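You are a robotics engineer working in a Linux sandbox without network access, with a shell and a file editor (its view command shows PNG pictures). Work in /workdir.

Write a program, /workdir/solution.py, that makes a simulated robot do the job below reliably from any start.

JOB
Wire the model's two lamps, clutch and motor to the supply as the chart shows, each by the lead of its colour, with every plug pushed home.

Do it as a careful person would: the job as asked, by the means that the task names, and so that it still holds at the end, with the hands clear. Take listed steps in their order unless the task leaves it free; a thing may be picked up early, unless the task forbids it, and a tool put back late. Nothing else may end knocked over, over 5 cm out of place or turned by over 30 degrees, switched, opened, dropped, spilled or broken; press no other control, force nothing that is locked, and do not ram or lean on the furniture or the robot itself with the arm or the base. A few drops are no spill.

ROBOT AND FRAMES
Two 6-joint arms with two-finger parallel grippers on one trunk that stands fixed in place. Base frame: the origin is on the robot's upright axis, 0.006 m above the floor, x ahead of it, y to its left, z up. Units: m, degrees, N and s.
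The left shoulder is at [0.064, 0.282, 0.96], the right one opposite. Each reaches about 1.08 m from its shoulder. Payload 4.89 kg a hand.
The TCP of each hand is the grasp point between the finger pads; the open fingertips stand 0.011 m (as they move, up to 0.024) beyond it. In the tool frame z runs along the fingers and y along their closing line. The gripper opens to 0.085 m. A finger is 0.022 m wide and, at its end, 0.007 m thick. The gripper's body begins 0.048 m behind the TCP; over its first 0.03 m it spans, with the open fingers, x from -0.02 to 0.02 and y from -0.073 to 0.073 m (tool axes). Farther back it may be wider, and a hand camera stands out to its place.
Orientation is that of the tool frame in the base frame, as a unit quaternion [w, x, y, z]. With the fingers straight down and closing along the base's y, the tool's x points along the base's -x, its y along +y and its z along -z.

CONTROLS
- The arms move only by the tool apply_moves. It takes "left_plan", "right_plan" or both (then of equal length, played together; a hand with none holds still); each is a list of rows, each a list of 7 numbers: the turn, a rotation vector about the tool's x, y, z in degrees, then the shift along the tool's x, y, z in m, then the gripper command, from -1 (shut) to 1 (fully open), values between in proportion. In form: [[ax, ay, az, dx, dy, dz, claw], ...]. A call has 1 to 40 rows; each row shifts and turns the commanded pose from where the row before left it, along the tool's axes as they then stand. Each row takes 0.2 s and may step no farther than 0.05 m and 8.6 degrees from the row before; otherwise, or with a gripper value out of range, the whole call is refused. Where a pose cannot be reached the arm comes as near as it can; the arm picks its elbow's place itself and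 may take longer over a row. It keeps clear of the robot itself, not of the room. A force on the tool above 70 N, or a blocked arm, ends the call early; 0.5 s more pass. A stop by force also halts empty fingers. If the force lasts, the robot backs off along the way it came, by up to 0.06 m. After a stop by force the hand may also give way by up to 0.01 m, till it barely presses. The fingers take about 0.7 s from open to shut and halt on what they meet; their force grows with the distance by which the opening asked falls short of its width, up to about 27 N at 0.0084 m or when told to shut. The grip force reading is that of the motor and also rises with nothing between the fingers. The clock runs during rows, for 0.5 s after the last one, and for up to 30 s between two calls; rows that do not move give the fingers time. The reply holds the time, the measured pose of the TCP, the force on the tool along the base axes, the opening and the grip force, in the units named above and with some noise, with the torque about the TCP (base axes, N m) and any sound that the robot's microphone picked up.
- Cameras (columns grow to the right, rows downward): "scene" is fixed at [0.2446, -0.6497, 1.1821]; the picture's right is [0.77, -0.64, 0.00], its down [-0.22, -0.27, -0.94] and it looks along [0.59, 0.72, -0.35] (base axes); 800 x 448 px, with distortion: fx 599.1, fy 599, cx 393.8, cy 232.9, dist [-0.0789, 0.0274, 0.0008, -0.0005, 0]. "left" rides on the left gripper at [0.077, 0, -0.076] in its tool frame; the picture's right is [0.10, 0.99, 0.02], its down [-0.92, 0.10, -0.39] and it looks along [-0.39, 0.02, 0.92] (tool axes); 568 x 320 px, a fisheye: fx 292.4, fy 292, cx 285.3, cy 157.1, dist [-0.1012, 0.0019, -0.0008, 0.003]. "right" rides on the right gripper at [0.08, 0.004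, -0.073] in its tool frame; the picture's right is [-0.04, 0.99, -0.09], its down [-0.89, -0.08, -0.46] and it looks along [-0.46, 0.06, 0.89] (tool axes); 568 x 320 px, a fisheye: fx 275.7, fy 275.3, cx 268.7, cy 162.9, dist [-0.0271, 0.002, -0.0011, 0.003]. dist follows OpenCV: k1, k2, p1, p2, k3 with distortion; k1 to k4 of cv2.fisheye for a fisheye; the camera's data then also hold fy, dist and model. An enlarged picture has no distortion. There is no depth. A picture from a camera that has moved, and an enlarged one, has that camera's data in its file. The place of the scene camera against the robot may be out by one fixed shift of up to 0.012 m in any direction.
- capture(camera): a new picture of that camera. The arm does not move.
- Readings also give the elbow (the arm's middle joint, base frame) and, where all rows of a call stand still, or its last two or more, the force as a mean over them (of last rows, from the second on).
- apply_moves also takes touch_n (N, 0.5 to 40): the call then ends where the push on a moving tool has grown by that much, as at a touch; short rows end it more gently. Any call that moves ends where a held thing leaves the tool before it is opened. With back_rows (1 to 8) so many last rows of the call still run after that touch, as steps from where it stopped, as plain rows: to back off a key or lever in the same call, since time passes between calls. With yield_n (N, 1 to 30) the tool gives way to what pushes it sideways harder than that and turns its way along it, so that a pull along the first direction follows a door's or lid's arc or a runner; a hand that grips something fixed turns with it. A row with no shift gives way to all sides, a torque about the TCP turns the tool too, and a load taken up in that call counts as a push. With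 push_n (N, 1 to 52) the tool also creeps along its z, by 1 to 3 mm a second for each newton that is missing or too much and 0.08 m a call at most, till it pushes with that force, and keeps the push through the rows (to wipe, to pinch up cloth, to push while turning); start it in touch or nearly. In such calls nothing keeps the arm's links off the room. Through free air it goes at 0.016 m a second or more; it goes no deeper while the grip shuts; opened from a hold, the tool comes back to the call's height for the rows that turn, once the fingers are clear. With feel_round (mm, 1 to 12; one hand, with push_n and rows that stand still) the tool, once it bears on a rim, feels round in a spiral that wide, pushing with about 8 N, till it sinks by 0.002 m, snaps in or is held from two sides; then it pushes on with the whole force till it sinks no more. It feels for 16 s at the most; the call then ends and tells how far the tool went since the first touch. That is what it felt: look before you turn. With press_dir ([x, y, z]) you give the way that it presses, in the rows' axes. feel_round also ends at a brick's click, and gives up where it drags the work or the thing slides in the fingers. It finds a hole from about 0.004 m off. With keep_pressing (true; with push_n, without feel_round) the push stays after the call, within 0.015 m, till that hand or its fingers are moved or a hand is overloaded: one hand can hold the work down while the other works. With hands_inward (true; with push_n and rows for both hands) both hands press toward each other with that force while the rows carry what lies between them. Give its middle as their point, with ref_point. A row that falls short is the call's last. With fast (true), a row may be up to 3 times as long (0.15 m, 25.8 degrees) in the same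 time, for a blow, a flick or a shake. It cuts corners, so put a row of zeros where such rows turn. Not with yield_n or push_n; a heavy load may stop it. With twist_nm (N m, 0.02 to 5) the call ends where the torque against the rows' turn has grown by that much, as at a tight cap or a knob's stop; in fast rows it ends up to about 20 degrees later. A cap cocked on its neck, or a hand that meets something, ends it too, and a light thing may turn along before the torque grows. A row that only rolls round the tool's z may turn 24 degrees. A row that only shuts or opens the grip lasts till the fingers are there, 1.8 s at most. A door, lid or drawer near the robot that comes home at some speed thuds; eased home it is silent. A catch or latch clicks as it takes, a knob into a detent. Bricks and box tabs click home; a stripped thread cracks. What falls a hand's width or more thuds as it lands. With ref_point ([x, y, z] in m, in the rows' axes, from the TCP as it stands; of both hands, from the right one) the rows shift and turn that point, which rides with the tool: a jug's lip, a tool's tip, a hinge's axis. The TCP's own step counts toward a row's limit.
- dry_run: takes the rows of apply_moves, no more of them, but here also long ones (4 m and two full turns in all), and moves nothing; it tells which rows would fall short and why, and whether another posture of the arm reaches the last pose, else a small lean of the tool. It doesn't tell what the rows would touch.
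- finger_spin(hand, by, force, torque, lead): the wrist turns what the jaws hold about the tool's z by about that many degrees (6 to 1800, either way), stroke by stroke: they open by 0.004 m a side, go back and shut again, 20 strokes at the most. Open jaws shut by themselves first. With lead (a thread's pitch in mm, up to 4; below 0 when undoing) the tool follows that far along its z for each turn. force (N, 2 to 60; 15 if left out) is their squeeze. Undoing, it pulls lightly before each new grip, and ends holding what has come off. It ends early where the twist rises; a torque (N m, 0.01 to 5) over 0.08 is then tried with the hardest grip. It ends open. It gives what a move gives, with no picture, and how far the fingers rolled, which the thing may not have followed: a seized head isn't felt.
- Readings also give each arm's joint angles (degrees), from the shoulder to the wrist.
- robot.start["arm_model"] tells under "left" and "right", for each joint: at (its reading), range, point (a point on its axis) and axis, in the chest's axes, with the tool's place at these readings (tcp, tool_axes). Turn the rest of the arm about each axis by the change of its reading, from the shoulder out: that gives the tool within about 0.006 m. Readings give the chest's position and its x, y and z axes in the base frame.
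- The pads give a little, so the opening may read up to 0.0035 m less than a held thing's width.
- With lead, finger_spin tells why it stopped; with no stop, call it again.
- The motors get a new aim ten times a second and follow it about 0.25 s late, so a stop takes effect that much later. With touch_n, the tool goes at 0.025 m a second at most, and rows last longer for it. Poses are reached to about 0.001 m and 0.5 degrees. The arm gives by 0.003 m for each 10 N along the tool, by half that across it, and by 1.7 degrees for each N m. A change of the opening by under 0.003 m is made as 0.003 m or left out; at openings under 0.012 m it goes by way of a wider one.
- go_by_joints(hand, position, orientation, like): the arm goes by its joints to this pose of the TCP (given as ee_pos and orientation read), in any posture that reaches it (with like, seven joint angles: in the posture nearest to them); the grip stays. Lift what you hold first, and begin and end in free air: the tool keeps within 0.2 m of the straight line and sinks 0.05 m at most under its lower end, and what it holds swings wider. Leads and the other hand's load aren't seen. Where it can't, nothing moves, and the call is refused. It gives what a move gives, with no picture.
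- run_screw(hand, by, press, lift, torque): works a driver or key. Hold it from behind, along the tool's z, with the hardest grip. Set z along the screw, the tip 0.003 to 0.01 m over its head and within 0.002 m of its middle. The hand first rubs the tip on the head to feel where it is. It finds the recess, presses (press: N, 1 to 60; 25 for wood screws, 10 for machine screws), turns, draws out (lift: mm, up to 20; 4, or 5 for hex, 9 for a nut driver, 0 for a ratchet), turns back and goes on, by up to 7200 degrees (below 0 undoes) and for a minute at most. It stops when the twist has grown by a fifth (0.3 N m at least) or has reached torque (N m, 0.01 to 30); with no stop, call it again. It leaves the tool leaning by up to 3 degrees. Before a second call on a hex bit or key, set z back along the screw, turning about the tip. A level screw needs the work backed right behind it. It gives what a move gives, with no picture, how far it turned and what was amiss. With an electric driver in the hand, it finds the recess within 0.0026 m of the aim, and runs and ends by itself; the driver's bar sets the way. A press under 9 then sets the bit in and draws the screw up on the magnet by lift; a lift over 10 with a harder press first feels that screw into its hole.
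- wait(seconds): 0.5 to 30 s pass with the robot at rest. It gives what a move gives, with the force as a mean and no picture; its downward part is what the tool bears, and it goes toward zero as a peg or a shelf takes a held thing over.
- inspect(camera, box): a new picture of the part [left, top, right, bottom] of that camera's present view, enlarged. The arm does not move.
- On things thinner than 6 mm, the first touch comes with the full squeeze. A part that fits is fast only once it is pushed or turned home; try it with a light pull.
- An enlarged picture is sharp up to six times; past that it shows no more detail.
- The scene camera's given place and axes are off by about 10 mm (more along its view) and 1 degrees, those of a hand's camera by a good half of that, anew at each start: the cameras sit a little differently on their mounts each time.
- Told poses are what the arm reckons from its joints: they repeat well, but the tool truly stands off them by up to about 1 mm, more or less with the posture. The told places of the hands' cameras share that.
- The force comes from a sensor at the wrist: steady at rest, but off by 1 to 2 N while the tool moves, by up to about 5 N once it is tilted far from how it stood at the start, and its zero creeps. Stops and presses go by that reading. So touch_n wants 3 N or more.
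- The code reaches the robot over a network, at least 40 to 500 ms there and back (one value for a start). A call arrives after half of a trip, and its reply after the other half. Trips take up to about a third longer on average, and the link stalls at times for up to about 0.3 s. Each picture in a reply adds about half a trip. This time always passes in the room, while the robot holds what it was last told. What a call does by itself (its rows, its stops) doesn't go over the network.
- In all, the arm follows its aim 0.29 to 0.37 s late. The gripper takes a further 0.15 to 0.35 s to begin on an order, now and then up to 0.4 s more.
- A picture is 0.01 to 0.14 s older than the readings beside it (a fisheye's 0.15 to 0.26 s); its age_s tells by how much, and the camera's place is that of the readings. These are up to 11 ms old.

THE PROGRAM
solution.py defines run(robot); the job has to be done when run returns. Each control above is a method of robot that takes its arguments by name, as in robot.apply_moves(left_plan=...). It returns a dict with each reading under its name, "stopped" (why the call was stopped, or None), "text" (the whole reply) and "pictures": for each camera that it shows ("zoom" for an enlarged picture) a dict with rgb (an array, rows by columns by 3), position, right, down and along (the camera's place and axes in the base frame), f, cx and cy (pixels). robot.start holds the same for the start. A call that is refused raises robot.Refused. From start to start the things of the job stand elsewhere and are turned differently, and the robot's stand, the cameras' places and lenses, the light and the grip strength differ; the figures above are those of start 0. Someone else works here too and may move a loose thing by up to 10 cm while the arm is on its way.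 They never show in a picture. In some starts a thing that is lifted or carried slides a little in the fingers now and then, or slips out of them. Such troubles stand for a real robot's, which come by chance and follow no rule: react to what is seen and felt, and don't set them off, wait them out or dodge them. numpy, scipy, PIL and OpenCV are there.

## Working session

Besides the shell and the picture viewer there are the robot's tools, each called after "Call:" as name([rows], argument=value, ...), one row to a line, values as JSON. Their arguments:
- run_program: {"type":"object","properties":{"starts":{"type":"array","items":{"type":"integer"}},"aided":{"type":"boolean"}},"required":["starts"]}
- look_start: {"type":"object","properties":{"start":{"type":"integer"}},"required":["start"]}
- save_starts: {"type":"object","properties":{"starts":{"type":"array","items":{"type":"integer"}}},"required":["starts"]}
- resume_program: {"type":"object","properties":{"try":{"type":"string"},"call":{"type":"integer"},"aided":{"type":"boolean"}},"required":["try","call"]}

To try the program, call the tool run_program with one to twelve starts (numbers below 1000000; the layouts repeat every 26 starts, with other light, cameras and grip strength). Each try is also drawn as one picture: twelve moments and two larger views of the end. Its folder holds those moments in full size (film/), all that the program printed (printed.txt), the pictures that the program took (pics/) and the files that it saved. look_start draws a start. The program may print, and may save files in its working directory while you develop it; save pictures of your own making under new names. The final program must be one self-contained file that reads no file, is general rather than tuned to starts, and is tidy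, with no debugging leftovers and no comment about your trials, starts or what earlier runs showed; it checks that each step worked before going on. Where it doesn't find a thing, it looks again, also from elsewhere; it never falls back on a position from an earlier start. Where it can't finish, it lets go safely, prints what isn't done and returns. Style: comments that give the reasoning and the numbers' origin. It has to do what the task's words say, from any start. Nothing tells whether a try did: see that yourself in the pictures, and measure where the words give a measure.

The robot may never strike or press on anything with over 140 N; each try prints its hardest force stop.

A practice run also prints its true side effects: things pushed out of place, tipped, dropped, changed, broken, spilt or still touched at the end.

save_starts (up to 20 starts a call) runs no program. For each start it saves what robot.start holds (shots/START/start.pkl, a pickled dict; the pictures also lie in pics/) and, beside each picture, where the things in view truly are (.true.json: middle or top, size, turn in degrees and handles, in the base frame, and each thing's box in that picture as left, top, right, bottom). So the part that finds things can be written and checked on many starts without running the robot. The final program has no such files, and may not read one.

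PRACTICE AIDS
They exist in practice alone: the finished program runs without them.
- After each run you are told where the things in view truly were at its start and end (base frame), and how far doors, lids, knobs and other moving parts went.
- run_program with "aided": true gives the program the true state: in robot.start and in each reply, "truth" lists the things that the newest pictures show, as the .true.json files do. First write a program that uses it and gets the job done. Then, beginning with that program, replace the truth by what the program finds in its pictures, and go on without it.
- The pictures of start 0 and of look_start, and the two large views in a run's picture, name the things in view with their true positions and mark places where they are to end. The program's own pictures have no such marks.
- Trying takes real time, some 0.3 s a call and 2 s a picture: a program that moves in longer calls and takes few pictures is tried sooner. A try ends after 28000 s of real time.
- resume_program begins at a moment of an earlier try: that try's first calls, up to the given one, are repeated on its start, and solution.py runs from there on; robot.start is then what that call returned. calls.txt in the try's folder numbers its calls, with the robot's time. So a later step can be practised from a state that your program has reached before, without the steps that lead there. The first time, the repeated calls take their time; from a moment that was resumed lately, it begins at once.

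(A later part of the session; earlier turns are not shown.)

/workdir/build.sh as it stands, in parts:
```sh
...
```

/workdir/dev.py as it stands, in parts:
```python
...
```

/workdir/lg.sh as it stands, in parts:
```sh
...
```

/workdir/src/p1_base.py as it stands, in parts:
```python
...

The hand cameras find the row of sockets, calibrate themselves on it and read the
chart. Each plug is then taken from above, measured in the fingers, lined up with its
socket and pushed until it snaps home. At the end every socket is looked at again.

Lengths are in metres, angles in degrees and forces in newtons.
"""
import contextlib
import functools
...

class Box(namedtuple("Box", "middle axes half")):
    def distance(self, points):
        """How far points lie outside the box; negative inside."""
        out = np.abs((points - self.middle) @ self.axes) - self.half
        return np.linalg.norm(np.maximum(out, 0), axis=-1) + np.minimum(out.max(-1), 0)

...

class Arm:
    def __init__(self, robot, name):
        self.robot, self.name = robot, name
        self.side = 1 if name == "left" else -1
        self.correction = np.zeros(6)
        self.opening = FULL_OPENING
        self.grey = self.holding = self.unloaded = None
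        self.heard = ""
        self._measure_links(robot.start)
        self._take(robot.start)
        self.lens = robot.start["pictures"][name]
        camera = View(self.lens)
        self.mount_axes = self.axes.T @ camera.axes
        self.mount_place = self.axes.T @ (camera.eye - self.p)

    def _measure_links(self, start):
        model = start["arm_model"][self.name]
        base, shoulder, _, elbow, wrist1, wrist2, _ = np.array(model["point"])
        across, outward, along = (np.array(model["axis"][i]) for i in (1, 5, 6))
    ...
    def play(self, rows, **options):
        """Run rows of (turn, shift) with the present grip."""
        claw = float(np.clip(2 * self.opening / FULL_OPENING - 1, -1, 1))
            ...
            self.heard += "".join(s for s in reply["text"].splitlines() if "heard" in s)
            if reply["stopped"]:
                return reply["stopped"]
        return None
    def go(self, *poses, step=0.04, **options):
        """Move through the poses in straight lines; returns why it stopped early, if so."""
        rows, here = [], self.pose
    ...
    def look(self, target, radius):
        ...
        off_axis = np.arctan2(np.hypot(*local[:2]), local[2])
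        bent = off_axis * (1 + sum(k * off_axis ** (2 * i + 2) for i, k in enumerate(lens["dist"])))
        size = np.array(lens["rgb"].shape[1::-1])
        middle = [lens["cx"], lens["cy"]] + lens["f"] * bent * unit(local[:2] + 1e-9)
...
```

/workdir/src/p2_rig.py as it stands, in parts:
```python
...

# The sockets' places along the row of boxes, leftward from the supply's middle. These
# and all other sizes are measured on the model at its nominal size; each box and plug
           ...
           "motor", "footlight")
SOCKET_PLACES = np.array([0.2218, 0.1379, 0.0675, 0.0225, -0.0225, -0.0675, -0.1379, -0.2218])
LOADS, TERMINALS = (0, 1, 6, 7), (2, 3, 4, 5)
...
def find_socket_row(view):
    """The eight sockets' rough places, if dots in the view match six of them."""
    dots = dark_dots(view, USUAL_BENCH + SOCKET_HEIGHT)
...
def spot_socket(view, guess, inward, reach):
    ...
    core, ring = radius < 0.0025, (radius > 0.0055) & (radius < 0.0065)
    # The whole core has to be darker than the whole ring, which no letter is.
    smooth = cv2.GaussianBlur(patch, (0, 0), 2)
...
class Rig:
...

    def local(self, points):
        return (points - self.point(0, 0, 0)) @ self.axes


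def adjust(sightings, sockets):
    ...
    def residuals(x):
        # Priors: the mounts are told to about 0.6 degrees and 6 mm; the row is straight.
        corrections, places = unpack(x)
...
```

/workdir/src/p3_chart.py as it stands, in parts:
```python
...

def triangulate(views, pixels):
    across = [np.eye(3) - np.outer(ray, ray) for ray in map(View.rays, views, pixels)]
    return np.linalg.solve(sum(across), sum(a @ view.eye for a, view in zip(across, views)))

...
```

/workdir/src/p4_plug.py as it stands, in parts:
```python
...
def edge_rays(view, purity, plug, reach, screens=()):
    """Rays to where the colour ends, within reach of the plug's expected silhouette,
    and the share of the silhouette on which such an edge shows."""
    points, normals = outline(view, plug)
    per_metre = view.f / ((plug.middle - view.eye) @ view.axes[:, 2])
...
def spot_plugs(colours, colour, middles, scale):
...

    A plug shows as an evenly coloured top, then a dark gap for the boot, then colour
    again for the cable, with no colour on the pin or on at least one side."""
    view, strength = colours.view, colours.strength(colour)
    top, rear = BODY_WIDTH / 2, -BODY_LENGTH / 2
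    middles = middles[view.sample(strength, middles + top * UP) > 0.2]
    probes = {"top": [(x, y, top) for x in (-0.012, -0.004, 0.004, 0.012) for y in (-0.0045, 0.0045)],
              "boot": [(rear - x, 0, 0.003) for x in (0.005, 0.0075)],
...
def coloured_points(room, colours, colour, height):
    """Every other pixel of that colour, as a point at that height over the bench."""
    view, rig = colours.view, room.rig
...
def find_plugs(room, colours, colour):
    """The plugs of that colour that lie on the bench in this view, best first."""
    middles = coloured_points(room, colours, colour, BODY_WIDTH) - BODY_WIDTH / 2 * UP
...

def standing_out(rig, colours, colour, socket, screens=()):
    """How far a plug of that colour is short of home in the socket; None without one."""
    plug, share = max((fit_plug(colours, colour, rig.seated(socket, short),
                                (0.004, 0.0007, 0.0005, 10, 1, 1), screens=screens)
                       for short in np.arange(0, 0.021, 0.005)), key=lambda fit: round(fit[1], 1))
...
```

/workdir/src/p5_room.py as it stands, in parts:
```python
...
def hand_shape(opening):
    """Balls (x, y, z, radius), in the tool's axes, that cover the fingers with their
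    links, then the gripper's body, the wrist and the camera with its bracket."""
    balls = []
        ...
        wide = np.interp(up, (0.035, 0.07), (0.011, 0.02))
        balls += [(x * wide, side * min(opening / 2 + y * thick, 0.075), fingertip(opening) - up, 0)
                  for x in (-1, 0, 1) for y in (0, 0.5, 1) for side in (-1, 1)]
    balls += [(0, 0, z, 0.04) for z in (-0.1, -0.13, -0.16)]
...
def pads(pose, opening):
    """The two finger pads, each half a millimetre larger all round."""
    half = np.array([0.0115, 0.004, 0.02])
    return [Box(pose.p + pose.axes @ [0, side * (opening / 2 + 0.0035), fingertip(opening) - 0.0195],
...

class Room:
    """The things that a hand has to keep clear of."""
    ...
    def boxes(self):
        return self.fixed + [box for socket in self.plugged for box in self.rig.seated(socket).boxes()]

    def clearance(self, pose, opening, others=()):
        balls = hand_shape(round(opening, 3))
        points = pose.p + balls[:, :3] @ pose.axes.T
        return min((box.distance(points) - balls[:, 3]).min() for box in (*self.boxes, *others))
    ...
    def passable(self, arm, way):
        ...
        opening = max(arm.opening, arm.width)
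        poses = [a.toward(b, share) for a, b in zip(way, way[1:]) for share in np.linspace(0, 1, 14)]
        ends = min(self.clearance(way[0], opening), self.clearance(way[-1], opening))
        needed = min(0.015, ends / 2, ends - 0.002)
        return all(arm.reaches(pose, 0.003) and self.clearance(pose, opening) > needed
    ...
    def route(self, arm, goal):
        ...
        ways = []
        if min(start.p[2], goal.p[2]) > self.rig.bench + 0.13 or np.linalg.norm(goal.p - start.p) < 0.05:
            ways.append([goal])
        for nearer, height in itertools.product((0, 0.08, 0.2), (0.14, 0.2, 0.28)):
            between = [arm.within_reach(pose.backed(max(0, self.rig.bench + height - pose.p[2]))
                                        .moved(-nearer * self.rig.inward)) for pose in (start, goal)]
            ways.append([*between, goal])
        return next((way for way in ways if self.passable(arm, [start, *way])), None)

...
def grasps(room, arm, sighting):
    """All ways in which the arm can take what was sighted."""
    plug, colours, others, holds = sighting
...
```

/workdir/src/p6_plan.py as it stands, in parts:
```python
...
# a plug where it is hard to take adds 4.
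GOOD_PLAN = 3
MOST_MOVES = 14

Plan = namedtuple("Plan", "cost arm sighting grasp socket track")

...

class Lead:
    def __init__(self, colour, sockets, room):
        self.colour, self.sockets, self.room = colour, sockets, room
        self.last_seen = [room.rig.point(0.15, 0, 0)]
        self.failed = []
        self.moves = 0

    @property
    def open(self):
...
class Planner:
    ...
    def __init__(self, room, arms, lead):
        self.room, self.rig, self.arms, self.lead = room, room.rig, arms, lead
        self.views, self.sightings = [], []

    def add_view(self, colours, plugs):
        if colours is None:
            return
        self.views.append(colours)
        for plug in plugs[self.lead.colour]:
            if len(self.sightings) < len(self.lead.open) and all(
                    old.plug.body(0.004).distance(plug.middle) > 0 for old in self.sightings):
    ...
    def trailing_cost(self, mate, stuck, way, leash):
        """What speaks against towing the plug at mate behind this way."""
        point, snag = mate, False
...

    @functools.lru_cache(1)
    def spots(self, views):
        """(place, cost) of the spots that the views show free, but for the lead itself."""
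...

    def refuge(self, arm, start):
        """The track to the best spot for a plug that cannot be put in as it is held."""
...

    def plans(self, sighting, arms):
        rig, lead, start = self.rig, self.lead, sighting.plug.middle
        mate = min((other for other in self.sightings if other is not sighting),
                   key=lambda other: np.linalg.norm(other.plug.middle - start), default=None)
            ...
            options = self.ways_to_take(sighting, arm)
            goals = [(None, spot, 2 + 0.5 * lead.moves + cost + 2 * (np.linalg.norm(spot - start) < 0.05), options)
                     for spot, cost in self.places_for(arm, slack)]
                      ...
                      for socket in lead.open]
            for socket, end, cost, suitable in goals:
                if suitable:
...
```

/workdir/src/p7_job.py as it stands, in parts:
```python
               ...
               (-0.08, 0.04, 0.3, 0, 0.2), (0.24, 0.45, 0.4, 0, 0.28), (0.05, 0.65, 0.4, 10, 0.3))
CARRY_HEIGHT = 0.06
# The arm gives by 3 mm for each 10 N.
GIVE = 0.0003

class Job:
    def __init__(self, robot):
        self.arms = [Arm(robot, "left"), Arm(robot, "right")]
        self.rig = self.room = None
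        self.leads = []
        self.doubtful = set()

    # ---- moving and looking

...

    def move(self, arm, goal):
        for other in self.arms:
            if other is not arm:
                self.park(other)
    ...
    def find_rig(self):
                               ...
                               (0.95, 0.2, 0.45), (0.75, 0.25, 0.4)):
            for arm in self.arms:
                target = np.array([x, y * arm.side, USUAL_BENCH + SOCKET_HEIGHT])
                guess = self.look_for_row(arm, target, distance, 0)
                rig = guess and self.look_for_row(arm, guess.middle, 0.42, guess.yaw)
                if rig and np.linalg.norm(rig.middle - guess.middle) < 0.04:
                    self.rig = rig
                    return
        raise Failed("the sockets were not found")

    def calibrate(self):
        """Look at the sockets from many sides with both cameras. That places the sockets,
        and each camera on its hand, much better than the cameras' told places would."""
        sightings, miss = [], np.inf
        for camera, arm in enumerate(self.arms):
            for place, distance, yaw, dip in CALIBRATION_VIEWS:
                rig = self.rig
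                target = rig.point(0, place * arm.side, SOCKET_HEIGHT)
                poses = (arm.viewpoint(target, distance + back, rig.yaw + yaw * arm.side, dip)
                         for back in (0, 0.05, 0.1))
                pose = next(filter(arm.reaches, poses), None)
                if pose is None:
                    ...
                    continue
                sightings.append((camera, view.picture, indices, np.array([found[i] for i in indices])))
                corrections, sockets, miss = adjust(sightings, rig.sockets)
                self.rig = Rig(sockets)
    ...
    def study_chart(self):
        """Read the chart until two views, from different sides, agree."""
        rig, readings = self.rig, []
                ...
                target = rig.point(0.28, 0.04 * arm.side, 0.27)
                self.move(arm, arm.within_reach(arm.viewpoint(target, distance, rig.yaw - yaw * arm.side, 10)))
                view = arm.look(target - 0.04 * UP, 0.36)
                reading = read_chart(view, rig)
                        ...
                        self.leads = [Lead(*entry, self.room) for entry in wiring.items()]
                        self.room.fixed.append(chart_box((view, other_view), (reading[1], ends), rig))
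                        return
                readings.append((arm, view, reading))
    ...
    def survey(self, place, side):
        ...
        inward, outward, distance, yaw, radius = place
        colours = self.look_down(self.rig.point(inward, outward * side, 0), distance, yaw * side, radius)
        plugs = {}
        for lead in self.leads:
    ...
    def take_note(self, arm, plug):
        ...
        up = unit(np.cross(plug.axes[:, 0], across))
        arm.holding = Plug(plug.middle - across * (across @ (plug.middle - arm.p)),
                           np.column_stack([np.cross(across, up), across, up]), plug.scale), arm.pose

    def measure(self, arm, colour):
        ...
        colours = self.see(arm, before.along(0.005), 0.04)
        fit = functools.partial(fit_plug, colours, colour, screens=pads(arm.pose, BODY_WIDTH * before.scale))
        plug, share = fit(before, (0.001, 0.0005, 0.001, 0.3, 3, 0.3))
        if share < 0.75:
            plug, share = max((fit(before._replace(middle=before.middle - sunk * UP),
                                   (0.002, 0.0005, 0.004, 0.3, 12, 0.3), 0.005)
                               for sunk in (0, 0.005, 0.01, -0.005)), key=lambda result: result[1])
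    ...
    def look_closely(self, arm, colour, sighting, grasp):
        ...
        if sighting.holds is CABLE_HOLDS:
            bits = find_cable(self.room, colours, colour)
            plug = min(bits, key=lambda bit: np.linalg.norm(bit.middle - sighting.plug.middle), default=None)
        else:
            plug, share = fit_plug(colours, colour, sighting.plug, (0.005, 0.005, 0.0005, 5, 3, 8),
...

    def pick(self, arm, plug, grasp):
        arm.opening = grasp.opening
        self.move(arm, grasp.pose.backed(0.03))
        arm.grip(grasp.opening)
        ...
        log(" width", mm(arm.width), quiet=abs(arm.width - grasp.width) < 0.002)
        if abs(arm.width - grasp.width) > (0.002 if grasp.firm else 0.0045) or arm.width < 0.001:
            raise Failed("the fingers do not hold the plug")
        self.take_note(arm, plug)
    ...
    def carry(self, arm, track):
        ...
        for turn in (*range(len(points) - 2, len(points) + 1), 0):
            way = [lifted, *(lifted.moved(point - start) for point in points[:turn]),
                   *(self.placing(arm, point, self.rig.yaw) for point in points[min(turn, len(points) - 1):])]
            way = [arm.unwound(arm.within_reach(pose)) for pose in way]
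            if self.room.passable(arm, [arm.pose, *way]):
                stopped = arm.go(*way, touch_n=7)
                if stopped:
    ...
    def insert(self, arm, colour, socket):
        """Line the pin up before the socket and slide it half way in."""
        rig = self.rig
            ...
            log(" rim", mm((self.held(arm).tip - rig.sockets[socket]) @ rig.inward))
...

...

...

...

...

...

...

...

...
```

```bash
cd /workdir && ls runs/019_start112; python3 - <<'EOF'
from rv import *
r=Run('019_start112'); r.calls(84,87,'right'); r.calls(158,160,'right'); print(r.rep[160][:200])
EOF
./lg.sh 019_start112 | sed -n 12,18p | cut -c1-150;  ./build.sh; awk 'length>100{n++} END{print n}' solution.py
```

```text
calls.txt
film
film.png
log.txt
out.pkl
pics
printed.txt
quiet.txt
replies.txt
solution.py
84 [-58.5 -22.9  52.6] [ -0.1 -25.8  -0. ] F [ 1.1  0.5 -1.1] M [-0.05  0.06 -0.07] w 0.022 } None 
85 [-58.5 -22.9  52.7] [ -0.1 -25.8  -0. ] F [ 1.   0.5 -1.1] M [-0.04  0.05 -0.06] w 0.0 } None 
86 [-40.2 -21.4  52.6] [  0.3 -25.3   0.1] F [ 1.1  0.7 -0.9] M [-0.07  0.07 -0.06] w 0.0 'touch_n': 6} None 
87 [-23.7 -21.8  52.9] [  0.3 -25.3   0.1] F [ 0.6  0.8 -0.7] M [-0.08  0.02 -0.06] w 0.0 'touch_n': 40} None 
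158 [ -20.5 -382.1   27.1] [-38.8 -21.   -0.2] F [1.5 0.2 0.5] M [-0.01  0.19 -0.06] w 0.0296 'touch_n': 4} None 
159 [ -20.6 -382.    27.2] [-38.8 -21.   -0.2] F [1.6 0.4 0.7] M [-0.02  0.19 -0.06] w 0.0156 } None 
160 [-99.2  65.5  78.8] [  0.  -19.9   0. ] F [ 0.9 -0.3 -0.7] M [0.02 0.07 0.01] w 0.0152 'touch_n': 7} None 
160 apply_moves {'touch_n': 7} None 
time_s: 400.3
left_ee_pos: [0.419, 0.5195, 1.0383]
left_orientation: [0.175, -0.002, 0.985, 0.0]
left_contact_force: [0.8, -1.4, 1.0]
left_moment: [0.19, 0.15, 0.0
#126 v17 ! the plug did not come along: left the tool
#131 v18 blue (72,-356,8,-43d) (-9,-392,8,-37d)
#133 v19 near 1.00 [ 0.5 -3.1 3.7] p12 | take r -358.0 c2.6/3.4 t14 l12 w15 -> 6 | push 0.3/14s 0.2/24 True
#153 v22 blue (-9,-392,8,-40d) | take r -391.0 c2.8/3.5 t20 l0 w15 -> 2
#161 v24 held 1.00 [-9.3 -0.4 -0.8] dp-0.8 | push 8.0/4 0.1/12 -0.7/19 False | press 2 8.3 | push 6.2/13s 5.8/20 True
#197 v31 red (2,478,8,-13d) (10,438,8,-5d) | take l 478.0 c0.0/1.0 t20 l0 w15 -> 0 | rim 1.1 | felt [17.5 0.8 0.1] | push 1.6/19s 1.5/31 True
#219 v35 red (-120,331,8,85d) | take r 332.0 c0.0/0.9 t20 l0 w15 -> 3 | push 1.6/22s 1.4/30 True
26
```

```bash
cd /workdir && python3 - <<'EOF'
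from ed import Ed
with Ed('src/p1_base.py') as e:
    e.sub('The hand cameras find','Lengths are','''The hand cameras find the row of sockets, calibrate themselves on it and read the
chart. Each plug is then taken from above, measured in the fingers, lined up with its
socket and pushed until it snaps home. A plug that cannot be taken well where it lies is
first drawn to a free place. At the end every socket is looked at again, and a plug that
stands out is pressed home from behind.

''')
    e.rep('''class Box(namedtuple("Box", "middle axes half")):
''','''class Box(namedtuple("Box", "middle axes half")):
    """A box by its middle, its axes (as columns) and its half sizes along them."""

''')
    e.rep('''class Arm:
    def __init__(self, robot, name):
        self.robot, self.name = robot, name
        self.side = 1 if name == "left" else -1
        self.correction = np.zeros(6)
        self.opening = FULL_OPENING
        self.grey = self.holding = self.unloaded = None
        self.heard = ""
''','''class Arm:
    """An arm with its gripper and camera, and their latest readings."""

    def __init__(self, robot, name):
        self.robot, self.name = robot, name
        self.side = 1 if name == "left" else -1
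        self.correction = np.zeros(6)   # of the camera's mount
        self.grey = None                # the bench's colour in this camera
        self.opening = FULL_OPENING     # as asked; width is as measured
        self.holding = None             # a held plug, and the hand's pose when it was seen
        self.unloaded = None            # the force reading before a push
        self.heard = ""                 # the sounds of the last move
''')
    e.rep('''    def _measure_links(self, start):
''','''    def _measure_links(self, start):
        """The lengths that limit the reach, from the robot's own model of the arm."""
''')
    e.rep('''            if reply["stopped"]:
                return''','''            # Even the 5 mm cable reads 1.5 mm or more, since the pads give 3.5 mm at most.
            if self.holding and self.width < 0.001:
                self.holding = None
                raise Failed("it slipped out of the fingers")
            if reply["stopped"]:
                return''')
    e.rep('''        """Run rows of (turn, shift) with the present grip."""''','''        """Run rows of (turn, shift) with the present grip, 40 to a call."""''')
    e.rep('''        """Move through the poses in straight lines; returns why it stopped early, if so."""''',
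          '''        """Move through the poses in straight lines, in rows a little under the limit of
        0.05 m and 8.6 degrees; returns why it stopped early, if it did."""''')
    e.rep('''        bent = off_axis * (1 + sum(k * off_axis ** (2 * i + 2) for i, k in enumerate(lens["dist"])))
''','''        bent = off_axis * np.polyval([*lens["dist"][::-1], 1], off_axis ** 2)
''')
with Ed('src/p2_rig.py') as e:
    e.sub('''# The sockets' places along''','''SOCKET_PLACES =''','''SOCKETS = ("the roof lamp", "the clutch", "supply A", "supply B", "supply C", "supply D",
           "the motor", "the footlight")
# The sockets' places along the row of boxes, leftward from the supply's middle. These
# and all other sizes are measured on the model at its nominal size; each box and plug
# grows about its own middle with the supply's socket pitch.
''')
    e.rep('''    """The eight sockets' rough places, if dots in the view match six of them."""''',
          '''    """The eight sockets' rough places, if dots in the view match six of them. Each pair
    of dots is tried as two sockets that lie far apart in a row facing the robot."""''')
    e.rep('''    # The whole core has to be darker than the whole ring, which no letter is.''','''    # The core lies inside the socket's 4 mm radius and the ring outside. The whole core
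    # has to be darker than the whole ring, which no letter is.''')
    e.rep('''        # Priors: the mounts are told to about 0.6 degrees and 6 mm; the row is straight.''',
          '''        # A socket is sighted to 0.3 mm, the mounts are told to about 0.6 degrees and
        # 6 mm, and the row is straight to 0.5 mm.''')
    e.rep('''    def local(self, points):
''','''    def local(self, points):
        """The inverse of point: inward, leftward and upward."""
''')
with Ed('src/p3_chart.py') as e:
    e.rep('''def triangulate(views, pixels):
''','''def triangulate(views, pixels):
    """The point nearest to the rays through these pixels."""
''')
with Ed('src/p4_plug.py') as e:
    e.rep('''    """Rays to where the colour ends, within reach of the plug's expected silhouette,
    and the share of the silhouette on which such an edge shows."""''','''    """Rays to where the colour ends, within reach of the plug's expected silhouette,
    and the share of the silhouette on which such an edge shows. Parts that lie behind
    the screens are left out, since the edge there is the screen's."""''')
    e.rep('''    A plug shows as an evenly coloured top, then a dark gap for the boot, then colour
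    again for the cable, with no colour on the pin or on at least one side."""''','''    A plug shows as an evenly coloured top, then a dark gap for the boot, then colour
    again for the cable, with no colour on the pin or on at least one side. A perfect
    match scores 1.4."""''')
    e.rep('''    probes = {"top": [(x, y, top) for x in (-0.012, -0.004, 0.004, 0.012) for y in (-0.0045, 0.0045)],''',
          '''    probes = {"top": [(x, y, top) for x in np.linspace(-0.012, 0.012, 4)
                      for y in (-0.0045, 0.0045)],''')
    e.rep('''    """Every other pixel of that colour, as a point at that height over the bench."""''','''    """Every other pixel of that colour, as a point at that height over the bench, if it
    lies within the arms' reach of the model and is not on the model or the chart."""''')
    e.rep('''    """The plugs of that colour that lie on the bench in this view, best first."""''','''    """The plugs of that colour that lie on the bench in this view, best first. Pattern
    and outline both have to fit, or a bend of the cable would pass for a plug."""''')
    e.rep('''def standing_out(rig, colours, colour, socket, screens=()):''','''def standing_out(rig, colours, colour, socket):''')
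    e.rep('''(0.004, 0.0007, 0.0005, 10, 1, 1), screens=screens)''','''(0.004, 0.0007, 0.0005, 10, 1, 1))''')
    e.s=e.s.rstrip('\n')+'\n\n\n'
with Ed('src/p5_room.py') as e:
    e.rep('''        balls += [(x * wide, side * min(opening / 2 + y * thick, 0.075), fingertip(opening) - up, 0)
''','''        z = fingertip(opening) - up
        balls += [(x * wide, side * min(opening / 2 + y * thick, 0.075), z, 0)
''')
    e.rep('''    links, then the gripper's body, the wrist and the camera with its bracket."""''','''    links, then the gripper's body, the wrist and the camera with its bracket. The
    fingers grow from their given size at the tip to the given size of the body."""''')
    e.rep('''        return self.fixed + [box for socket in self.plugged for box in self.rig.seated(socket).boxes()]
''','''        return self.fixed + [box for socket in self.plugged
                             for box in self.rig.seated(socket).boxes()]
''')
    e.rep('''    def clearance(self, pose, opening, others=()):
''','''    def clearance(self, pose, opening, others=()):
        """The gap between the hand in that pose and the nearest thing."""
''')
    e.rep('''        poses = [a.toward(b, share) for a, b in zip(way, way[1:]) for share in np.linspace(0, 1, 14)]
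''','''        poses = [a.toward(b, share) for a, b in zip(way, way[1:])
                 for share in np.linspace(0, 1, 14)]
''')
    e.rep('''        if min(start.p[2], goal.p[2]) > self.rig.bench + 0.13 or np.linalg.norm(goal.p - start.p) < 0.05:
''','''        # Loops of cable are not among the boxes; they stand lower than 0.13 m.
        high = min(start.p[2], goal.p[2]) > self.rig.bench + 0.13
        if high or np.linalg.norm(goal.p - start.p) < 0.05:
''')
    e.rep('''    """All ways in which the arm can take what was sighted."""''','''    """All ways in which the arm can take what was sighted. Their cost rises with cables
    under the fingers, an unusual angle, a shallow hold and a gap of less than 8 mm."""''')
with Ed('src/p6_plan.py') as e:
    e.rep('''GOOD_PLAN = 3
MOST_MOVES = 14
''','''GOOD_PLAN = 3
# A lead takes two moves at least; this leaves a dozen for moving it and for mishaps.
MOST_MOVES = 14
''')
    e.rep('''class Lead:
    def __init__(self, colour, sockets, room):
        self.colour, self.sockets, self.room = colour, sockets, room
        self.last_seen = [room.rig.point(0.15, 0, 0)]
        self.failed = []
''','''class Lead:
    """A lead, the two sockets that the chart gives it, and how it has fared so far."""

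    def __init__(self, colour, sockets, room):
        self.colour, self.sockets, self.room = colour, sockets, room
        self.last_seen = [room.rig.point(0.15, 0, 0)]   # only orders the search
        self.failed = []                                # places of grasps that failed
''')
    e.rep('''        self.views, self.sightings = [], []
''','''        self.views, self.sightings = [], []
        self.free = np.zeros(len(SPOTS))
''')
    e.rep('''        self.views.append(colours)
''','''        self.views.append(colours)
        self.free = np.maximum(self.free, self.free_shares(colours))
''')
    e.sub('''    @functools.lru_cache(1)
    def spots''','''    def refuge''','''    def free_shares(self, colours):
        """For each spot, how much of a hand's room round it is bare or only under the
        lead itself."""
        rig = self.rig
        patch = np.mgrid[-0.04:0.05:16j, -0.035:0.035:13j, :1].reshape(3, -1).T @ rig.axes.T
        points = np.array([rig.point(*spot, 0) + patch for spot in SPOTS])
        bare = colours.bare(points)
        own = colours.view.sample(colours.purity(self.lead.colour), points) > 0.1
        return (bare | own).mean(1) * (bare.mean(1) > 0.6)

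    def places_for(self, arm, slack):
        """(place, cost) of the free spots that the arm reaches, within slack of the lead's
        socket. Best is one before the row's end, from which an arm gets to a socket."""
        rig, places = self.rig, []
        for (inward, left), free in zip(SPOTS, self.free):
            spot = rig.point(inward, left, 0)
            if (free > 0.75 and arm.reaches(Pose(spot, rig.yaw, 10).backed(0.08))
                    and all(np.linalg.norm(spot - anchor) < slack for anchor in self.lead.anchors)):
                useful = any(each.reaches(Pose(spot, rig.yaw, 20).backed(0.03), 0.03)
                             and self.serves(each, socket, 27)
                             for each in self.arms for socket in self.lead.open)
                places.append((spot, 8 * (1 - free) + 4 * self.awkwardness(spot) + 4 * (not useful)
                               + 8 * (inward + 0.075) + abs(abs(left) - 0.36)))
        return places

''')
    e.rep('''        """What speaks against towing the plug at mate behind this way."""''','''        """What speaks against towing the plug at mate behind this way: that it ends where
        it is hard to take, catches on the boxes or comes to lie among plugged leads."""''')
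    e.rep('''    def plans(self, sighting, arms):
''','''    def plans(self, sighting, arms):
        """All plans that begin by taking what was sighted."""
''')
    e.sub('''            goals = [(None, spot, 2''','''            for socket, end, cost, suitable''','''            # Laying down gets dearer with each move, and is of little use in the same place.
            goals = [(None, spot, cost + 2 + 0.5 * lead.moves
                      + 2 * (np.linalg.norm(spot - start) < 0.05), options)
                     for spot, cost in self.places_for(arm, slack)]
            for socket in lead.open:
                firm = [each for each in options if each.firm and self.serves(arm, socket, each.tilt)]
                goals.append((socket, rig.point(LANE, rig.local(rig.sockets[socket])[1], 0), 0, firm))
''')
with Ed('src/p7_job.py') as e:
    e.rep('''CARRY_HEIGHT = 0.06
''','''# A carried plug passes over the plugged ones, whose tops are at 0.037 m.
CARRY_HEIGHT = 0.06
# A force that stops a move in which a lead might snag: well over the sensor's error of
# 2 N and the drag of a lead, yet harmless to the cable.
SNAG = 7
''')
    e.rep('touch_n=7','touch_n=SNAG')
    e.rep('''class Job:
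    def __init__''','''class Job:
    """The steps of the job, and what is known of its state."""

    def __init__''')
    e.rep('''        self.doubtful = set()

''','''        self.doubtful = set()   # plugged sockets whose plugs may not be home

''')
    e.rep('''    def move(self, arm, goal):
''','''    def move(self, arm, goal):
        """Go to goal round the model and the chart; only one arm is at work at a time."""
''')
    e.rep('''                sightings.append((camera, view.picture, indices, np.array([found[i] for i in indices])))
''','''                pixels = np.array([found[i] for i in indices])
                sightings.append((camera, view.picture, indices, pixels))
''')
    e.rep('''                self.move(arm, arm.within_reach(arm.viewpoint(target, distance, rig.yaw - yaw * arm.side, 10)))
''','''                pose = arm.viewpoint(target, distance, rig.yaw - yaw * arm.side, 10)
                self.move(arm, arm.within_reach(pose))
''')
    e.rep('''                        self.room.fixed.append(chart_box((view, other_view), (reading[1], ends), rig))
''','''                        stand = chart_box((view, other_view), (reading[1], ends), rig)
                        self.room.fixed.append(stand)
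''')
    e.rep('''        """Read the chart until two views, from different sides, agree."""''','''        """Read the chart behind the model until two views, from different sides, agree."""''')
    e.rep('''        colours = self.look_down(self.rig.point(inward, outward * side, 0), distance, yaw * side, radius)
''','''        target = self.rig.point(inward, outward * side, 0)
        colours = self.look_down(target, distance, yaw * side, radius)
''')
    e.rep('''        arm.holding = Plug(plug.middle - across * (across @ (plug.middle - arm.p)),
                           np.column_stack([np.cross(across, up), across, up]), plug.scale), arm.pose
''','''        middle = plug.middle - across * (across @ (plug.middle - arm.p))
        axes = np.column_stack([np.cross(across, up), across, up])
        arm.holding = Plug(middle, axes, plug.scale), arm.pose
''')
    e.rep('''        fit = functools.partial(fit_plug, colours, colour, screens=pads(arm.pose, BODY_WIDTH * before.scale))
''','''        fit = functools.partial(fit_plug, colours, colour,
                                screens=pads(arm.pose, BODY_WIDTH * before.scale))
''')
    e.rep('''        if share < 0.75:
            plug, share = max(''','''        if share < 0.75:
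            # A poor fit means that it has slid far: search wider, from several heights.
            plug, share = max(''')
    e.rep('''            bits = find_cable(self.room, colours, colour)
            plug = min(bits, key=lambda bit: np.linalg.norm(bit.middle - sighting.plug.middle), default=None)
''','''            plug = min(find_cable(self.room, colours, colour), default=None,
                       key=lambda bit: np.linalg.norm(bit.middle - sighting.plug.middle))
''')
    e.rep('''    def pick(self, arm, plug, grasp):
''','''    def pick(self, arm, plug, grasp):
        """Come down by touch, shut the fingers and see by their width what they hold."""
''')
    e.rep('''        if abs(arm.width - grasp.width) > (0.002 if grasp.firm else 0.0045) or arm.width < 0.001:
''','''        # The pads give by up to 3.5 mm on a thin thing, but hardly on the flat body.
        if abs(arm.width - grasp.width) > (0.002 if grasp.firm else 0.0045) or arm.width < 0.001:
''')
    e.rep('''            way = [lifted, *(lifted.moved(point - start) for point in points[:turn]),
                   *(self.placing(arm, point, self.rig.yaw) for point in points[min(turn, len(points) - 1):])]
''','''            way = [lifted, *(lifted.moved(point - start) for point in points[:turn])]
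            way += [self.placing(arm, point, self.rig.yaw)
                    for point in points[min(turn, len(points) - 1):]]
''')
    e.rep('''                stopped = arm.go(*way, touch_n=SNAG)
                if stopped:
                    raise Failed(f"the plug did not come along: {stopped}")
''','''                if arm.go(*way, touch_n=SNAG):
                    raise Failed("the plug did not come along")
''')
    e.rep('''        """Line the pin up before the socket and slide it half way in."""''','''        """Line the pin up 8 mm before the socket, measuring the plug anew after each move,
        and slide it half way in. If it meets the rim, the hand feels for the hole."""''')
    e.rep('''            arm.play([np.zeros(6)] * 2, feel_round=spiral, push_n=10, press_dir=(rig.inward @ arm.axes).tolist())
''','''            arm.play([np.zeros(6)] * 2, feel_round=spiral, push_n=10,
                     press_dir=(rig.inward @ arm.axes).tolist())
''')
    e.rep('''    def plug_in(self, arm, colour, socket):
''','''    def plug_in(self, arm, colour, socket):
        """Put the held plug into the socket; without a snap it is looked at at once."""
''')
    e.rep('''        and count a socket as open again if its plug is gone."""''','''        and count a socket as open again if its plug is gone. The picture measures a plug
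        to 1.5 mm, so 2 mm counts as standing out."""''')
    e.rep('''    def lay_down(self, arm):
''','''    def lay_down(self, arm):
        """Lower the held plug until it touches the bench, and let it go."""
''')
    e.rep('''    def let_go(self, arm):
''','''    def let_go(self, arm):
        """Open only 5 mm a side, which spares the neighbours, and draw the fingers off."""
''')
    e.rep('''            plan = planner.revised(plan, self.look_closely(arm, lead.colour, plan.sighting, plan.grasp))
''','''            closer = self.look_closely(arm, lead.colour, plan.sighting, plan.grasp)
            plan = planner.revised(plan, closer)
''')
    e.rep('''            lead.failed.append(plan.grasp.pose.p)
            self.withdraw(planner)
''','''            lead.failed.append(plan.grasp.pose.p)
            self.withdraw(planner)
            lead.last_seen = [np.r_[arm.p[:2], self.rig.bench]]
''')
    e.rep('''                    planner.lead.last_seen = [self.held(arm).middle]
''','')
    e.sub('''        rig = self.rig
        for arm in self.arms if rig''','''    def attempt''','''        for arm in self.arms:
            if arm.holding:
                with contextlib.suppress(Failed):
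                    self.retreat(arm, planner)
            with contextlib.suppress(Failed):
                if arm.holding:
                    self.lay_down(arm)
                elif self.rig and arm.p[2] < self.rig.bench + 0.07:
                    self.let_go(arm)

    def retreat(self, arm, planner):
        """Draw the held plug's pin 2 cm clear of the panel, then take it to a free place."""
        inward, left, _ = self.rig.local(self.held(arm).tip)
        if abs(left) < 0.24 and -0.015 < inward < 0.04:
            arm.go(arm.pose.moved(-(inward + 0.02) * self.rig.inward), step=0.01)
        refuge = planner and planner.refuge(arm, self.held(arm).middle)
        if refuge:
            self.carry(arm, refuge)

''')
    e.rep('''                if not self.attempt(self.advance, lead):
                    lead.moves += 3
''','''                if not self.attempt(self.advance, lead):
                    # A search of the whole bench is not worth repeating often.
                    lead.moves += 3
''')
    e.rep('''        with contextlib.suppress(Failed):
            self.withdraw()
        for arm in self.arms:
            with contextlib.suppress(Failed):
                self.park(arm)
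''','''        self.withdraw()
        for arm in self.arms:
            self.attempt(self.park, arm)
''')
    e.sub('''        faults = [f"{name} has''','''        print("Not done''','''        faults = [f"{name} has no plug" for i, name in enumerate(SOCKETS) if i not in plugged]
        faults += [f"the plug in {SOCKETS[i]} may not be home" for i in sorted(self.doubtful)]
''')
EOF
./build.sh; awk 'length>100{print FILENAME": "FNR": "$0}' solution.py; wc -l solution.py; grep -n "log(\|mm(\|trace" solution.py; ./build.sh tail2.py
```

```text
solution.py: 369:     weight = np.clip(0.85 - patch[window] / np.median(patch[window][ring]), 0, 0.45) * (radius < 0.0055)
solution.py: 634:         return Plug(guess.middle + guess.axes @ (x[:3] * leeway[:3]), guess.axes @ turn, guess.scale)
solution.py: 716:     beside = np.array([(x, y, 0) for x in (-0.012, 0, 0.012) for y in (-0.016, -0.008, 0.008, 0.016)])
solution.py: 757:     return [Box(pose.p + pose.axes @ [0, side * (opening / 2 + 0.0035), fingertip(opening) - 0.0195],
solution.py: 805:                                         .moved(-nearer * self.rig.inward)) for pose in (start, goal)]
solution.py: 929:         return self.moves // 5, len(self.open), abs(left) + 2 * max(inward + 0.03, 0) + 0.5 * cramped
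solution.py: 1073:                 firm = [each for each in options if each.firm and self.serves(arm, socket, each.tilt)]
solution.py: 1074:                 goals.append((socket, rig.point(LANE, rig.local(rig.sockets[socket])[1], 0), 0, firm))
1571 solution.py
```

```bash
cd /workdir && python3 - <<'EOF'
from ed import Ed
with Ed('src/p2_rig.py') as e:
    e.rep('''    weight = np.clip(0.85 - patch[window] / np.median(patch[window][ring]), 0, 0.45) * (radius < 0.0055)
''','''    shade = patch[window] / np.median(patch[window][ring])
    weight = np.clip(0.85 - shade, 0, 0.45) * (radius < 0.0055)
''')
with Ed('src/p4_plug.py') as e:
    e.rep('''        return Plug(guess.middle + guess.axes @ (x[:3] * leeway[:3]), guess.axes @ turn, guess.scale)
''','''        shift = guess.axes @ (x[:3] * leeway[:3])
        return Plug(guess.middle + shift, guess.axes @ turn, guess.scale)
''')
    e.rep('''for x in (-0.012, 0, 0.012) for y in (-0.016, -0.008, 0.008, 0.016)])''','''for x in (-0.012, 0, 0.012)
                       for y in (-0.016, -0.008, 0.008, 0.016)])''')
with Ed('src/p5_room.py') as e:
    e.sub('''    half = np.array([0.0115''','''class Room''','''    half, z = np.array([0.0115, 0.004, 0.02]), fingertip(opening) - 0.0195
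    return [Box(pose.p + pose.axes @ [0, side * (opening / 2 + 0.0035), z], pose.axes, half)
            for side in (-1, 1)]


''')
    e.sub('''            between = [arm.within_reach''','''        return next((way''','''            raised = (end.backed(max(0, self.rig.bench + height - end.p[2]))
                      for end in (start, goal))
            between = (arm.within_reach(pose.moved(-nearer * self.rig.inward)) for pose in raised)
            ways.append([*between, goal])
''')
with Ed('src/p6_plan.py') as e:
    e.rep('''        return self.moves // 5, len(self.open), abs(left) + 2 * max(inward + 0.03, 0) + 0.5 * cramped
''','''        remote = abs(left) + 2 * max(inward + 0.03, 0)
        return self.moves // 5, len(self.open), remote + 0.5 * cramped
''')
    e.sub('''                firm = [each for''','''            for socket, end, cost, suitable''','''                before = rig.point(LANE, rig.local(rig.sockets[socket])[1], 0)
                goals.append((socket, before, 0, [grasp for grasp in options if grasp.firm
                                                  and self.serves(arm, socket, grasp.tilt)]))
''')
with Ed('src/p7_job.py') as e:
    e.sub('''    def plug_in(self''','''    def press_home''','''    def push_held(self, arm, socket):
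        """Push the held plug home; past that it would only slide in the fingers. If they
        hold it far forward, they stop before the panel and leave the rest to press_home."""
        short = self.short_of_home(arm, socket)
        if self.room.clearance(arm.pose.moved(short * self.rig.inward), arm.width) < 0.0005:
            return self.push(arm, short - 0.009, short - 0.008)
        return self.push(arm, short, short + 0.002)

    def plug_in(self, arm, colour, socket):
        """Put the held plug into the socket; without a snap it is looked at at once."""
        snapped = False
        try:
            self.insert(arm, colour, socket)
            snapped = self.push_held(arm, socket)
        except Failed:
            # A plug that has slipped out of the fingers may well stand in the socket.
            if arm.holding:
                raise
            log(" slipped at socket")
        self.let_go(arm)
        self.room.plugged.add(socket)
        if not snapped:
            self.doubtful.add(socket)
            self.check([socket])

''')
EOF
./build.sh; awk 'length>100' solution.py; ./build.sh tail2.py
```

```text
(no output)
```

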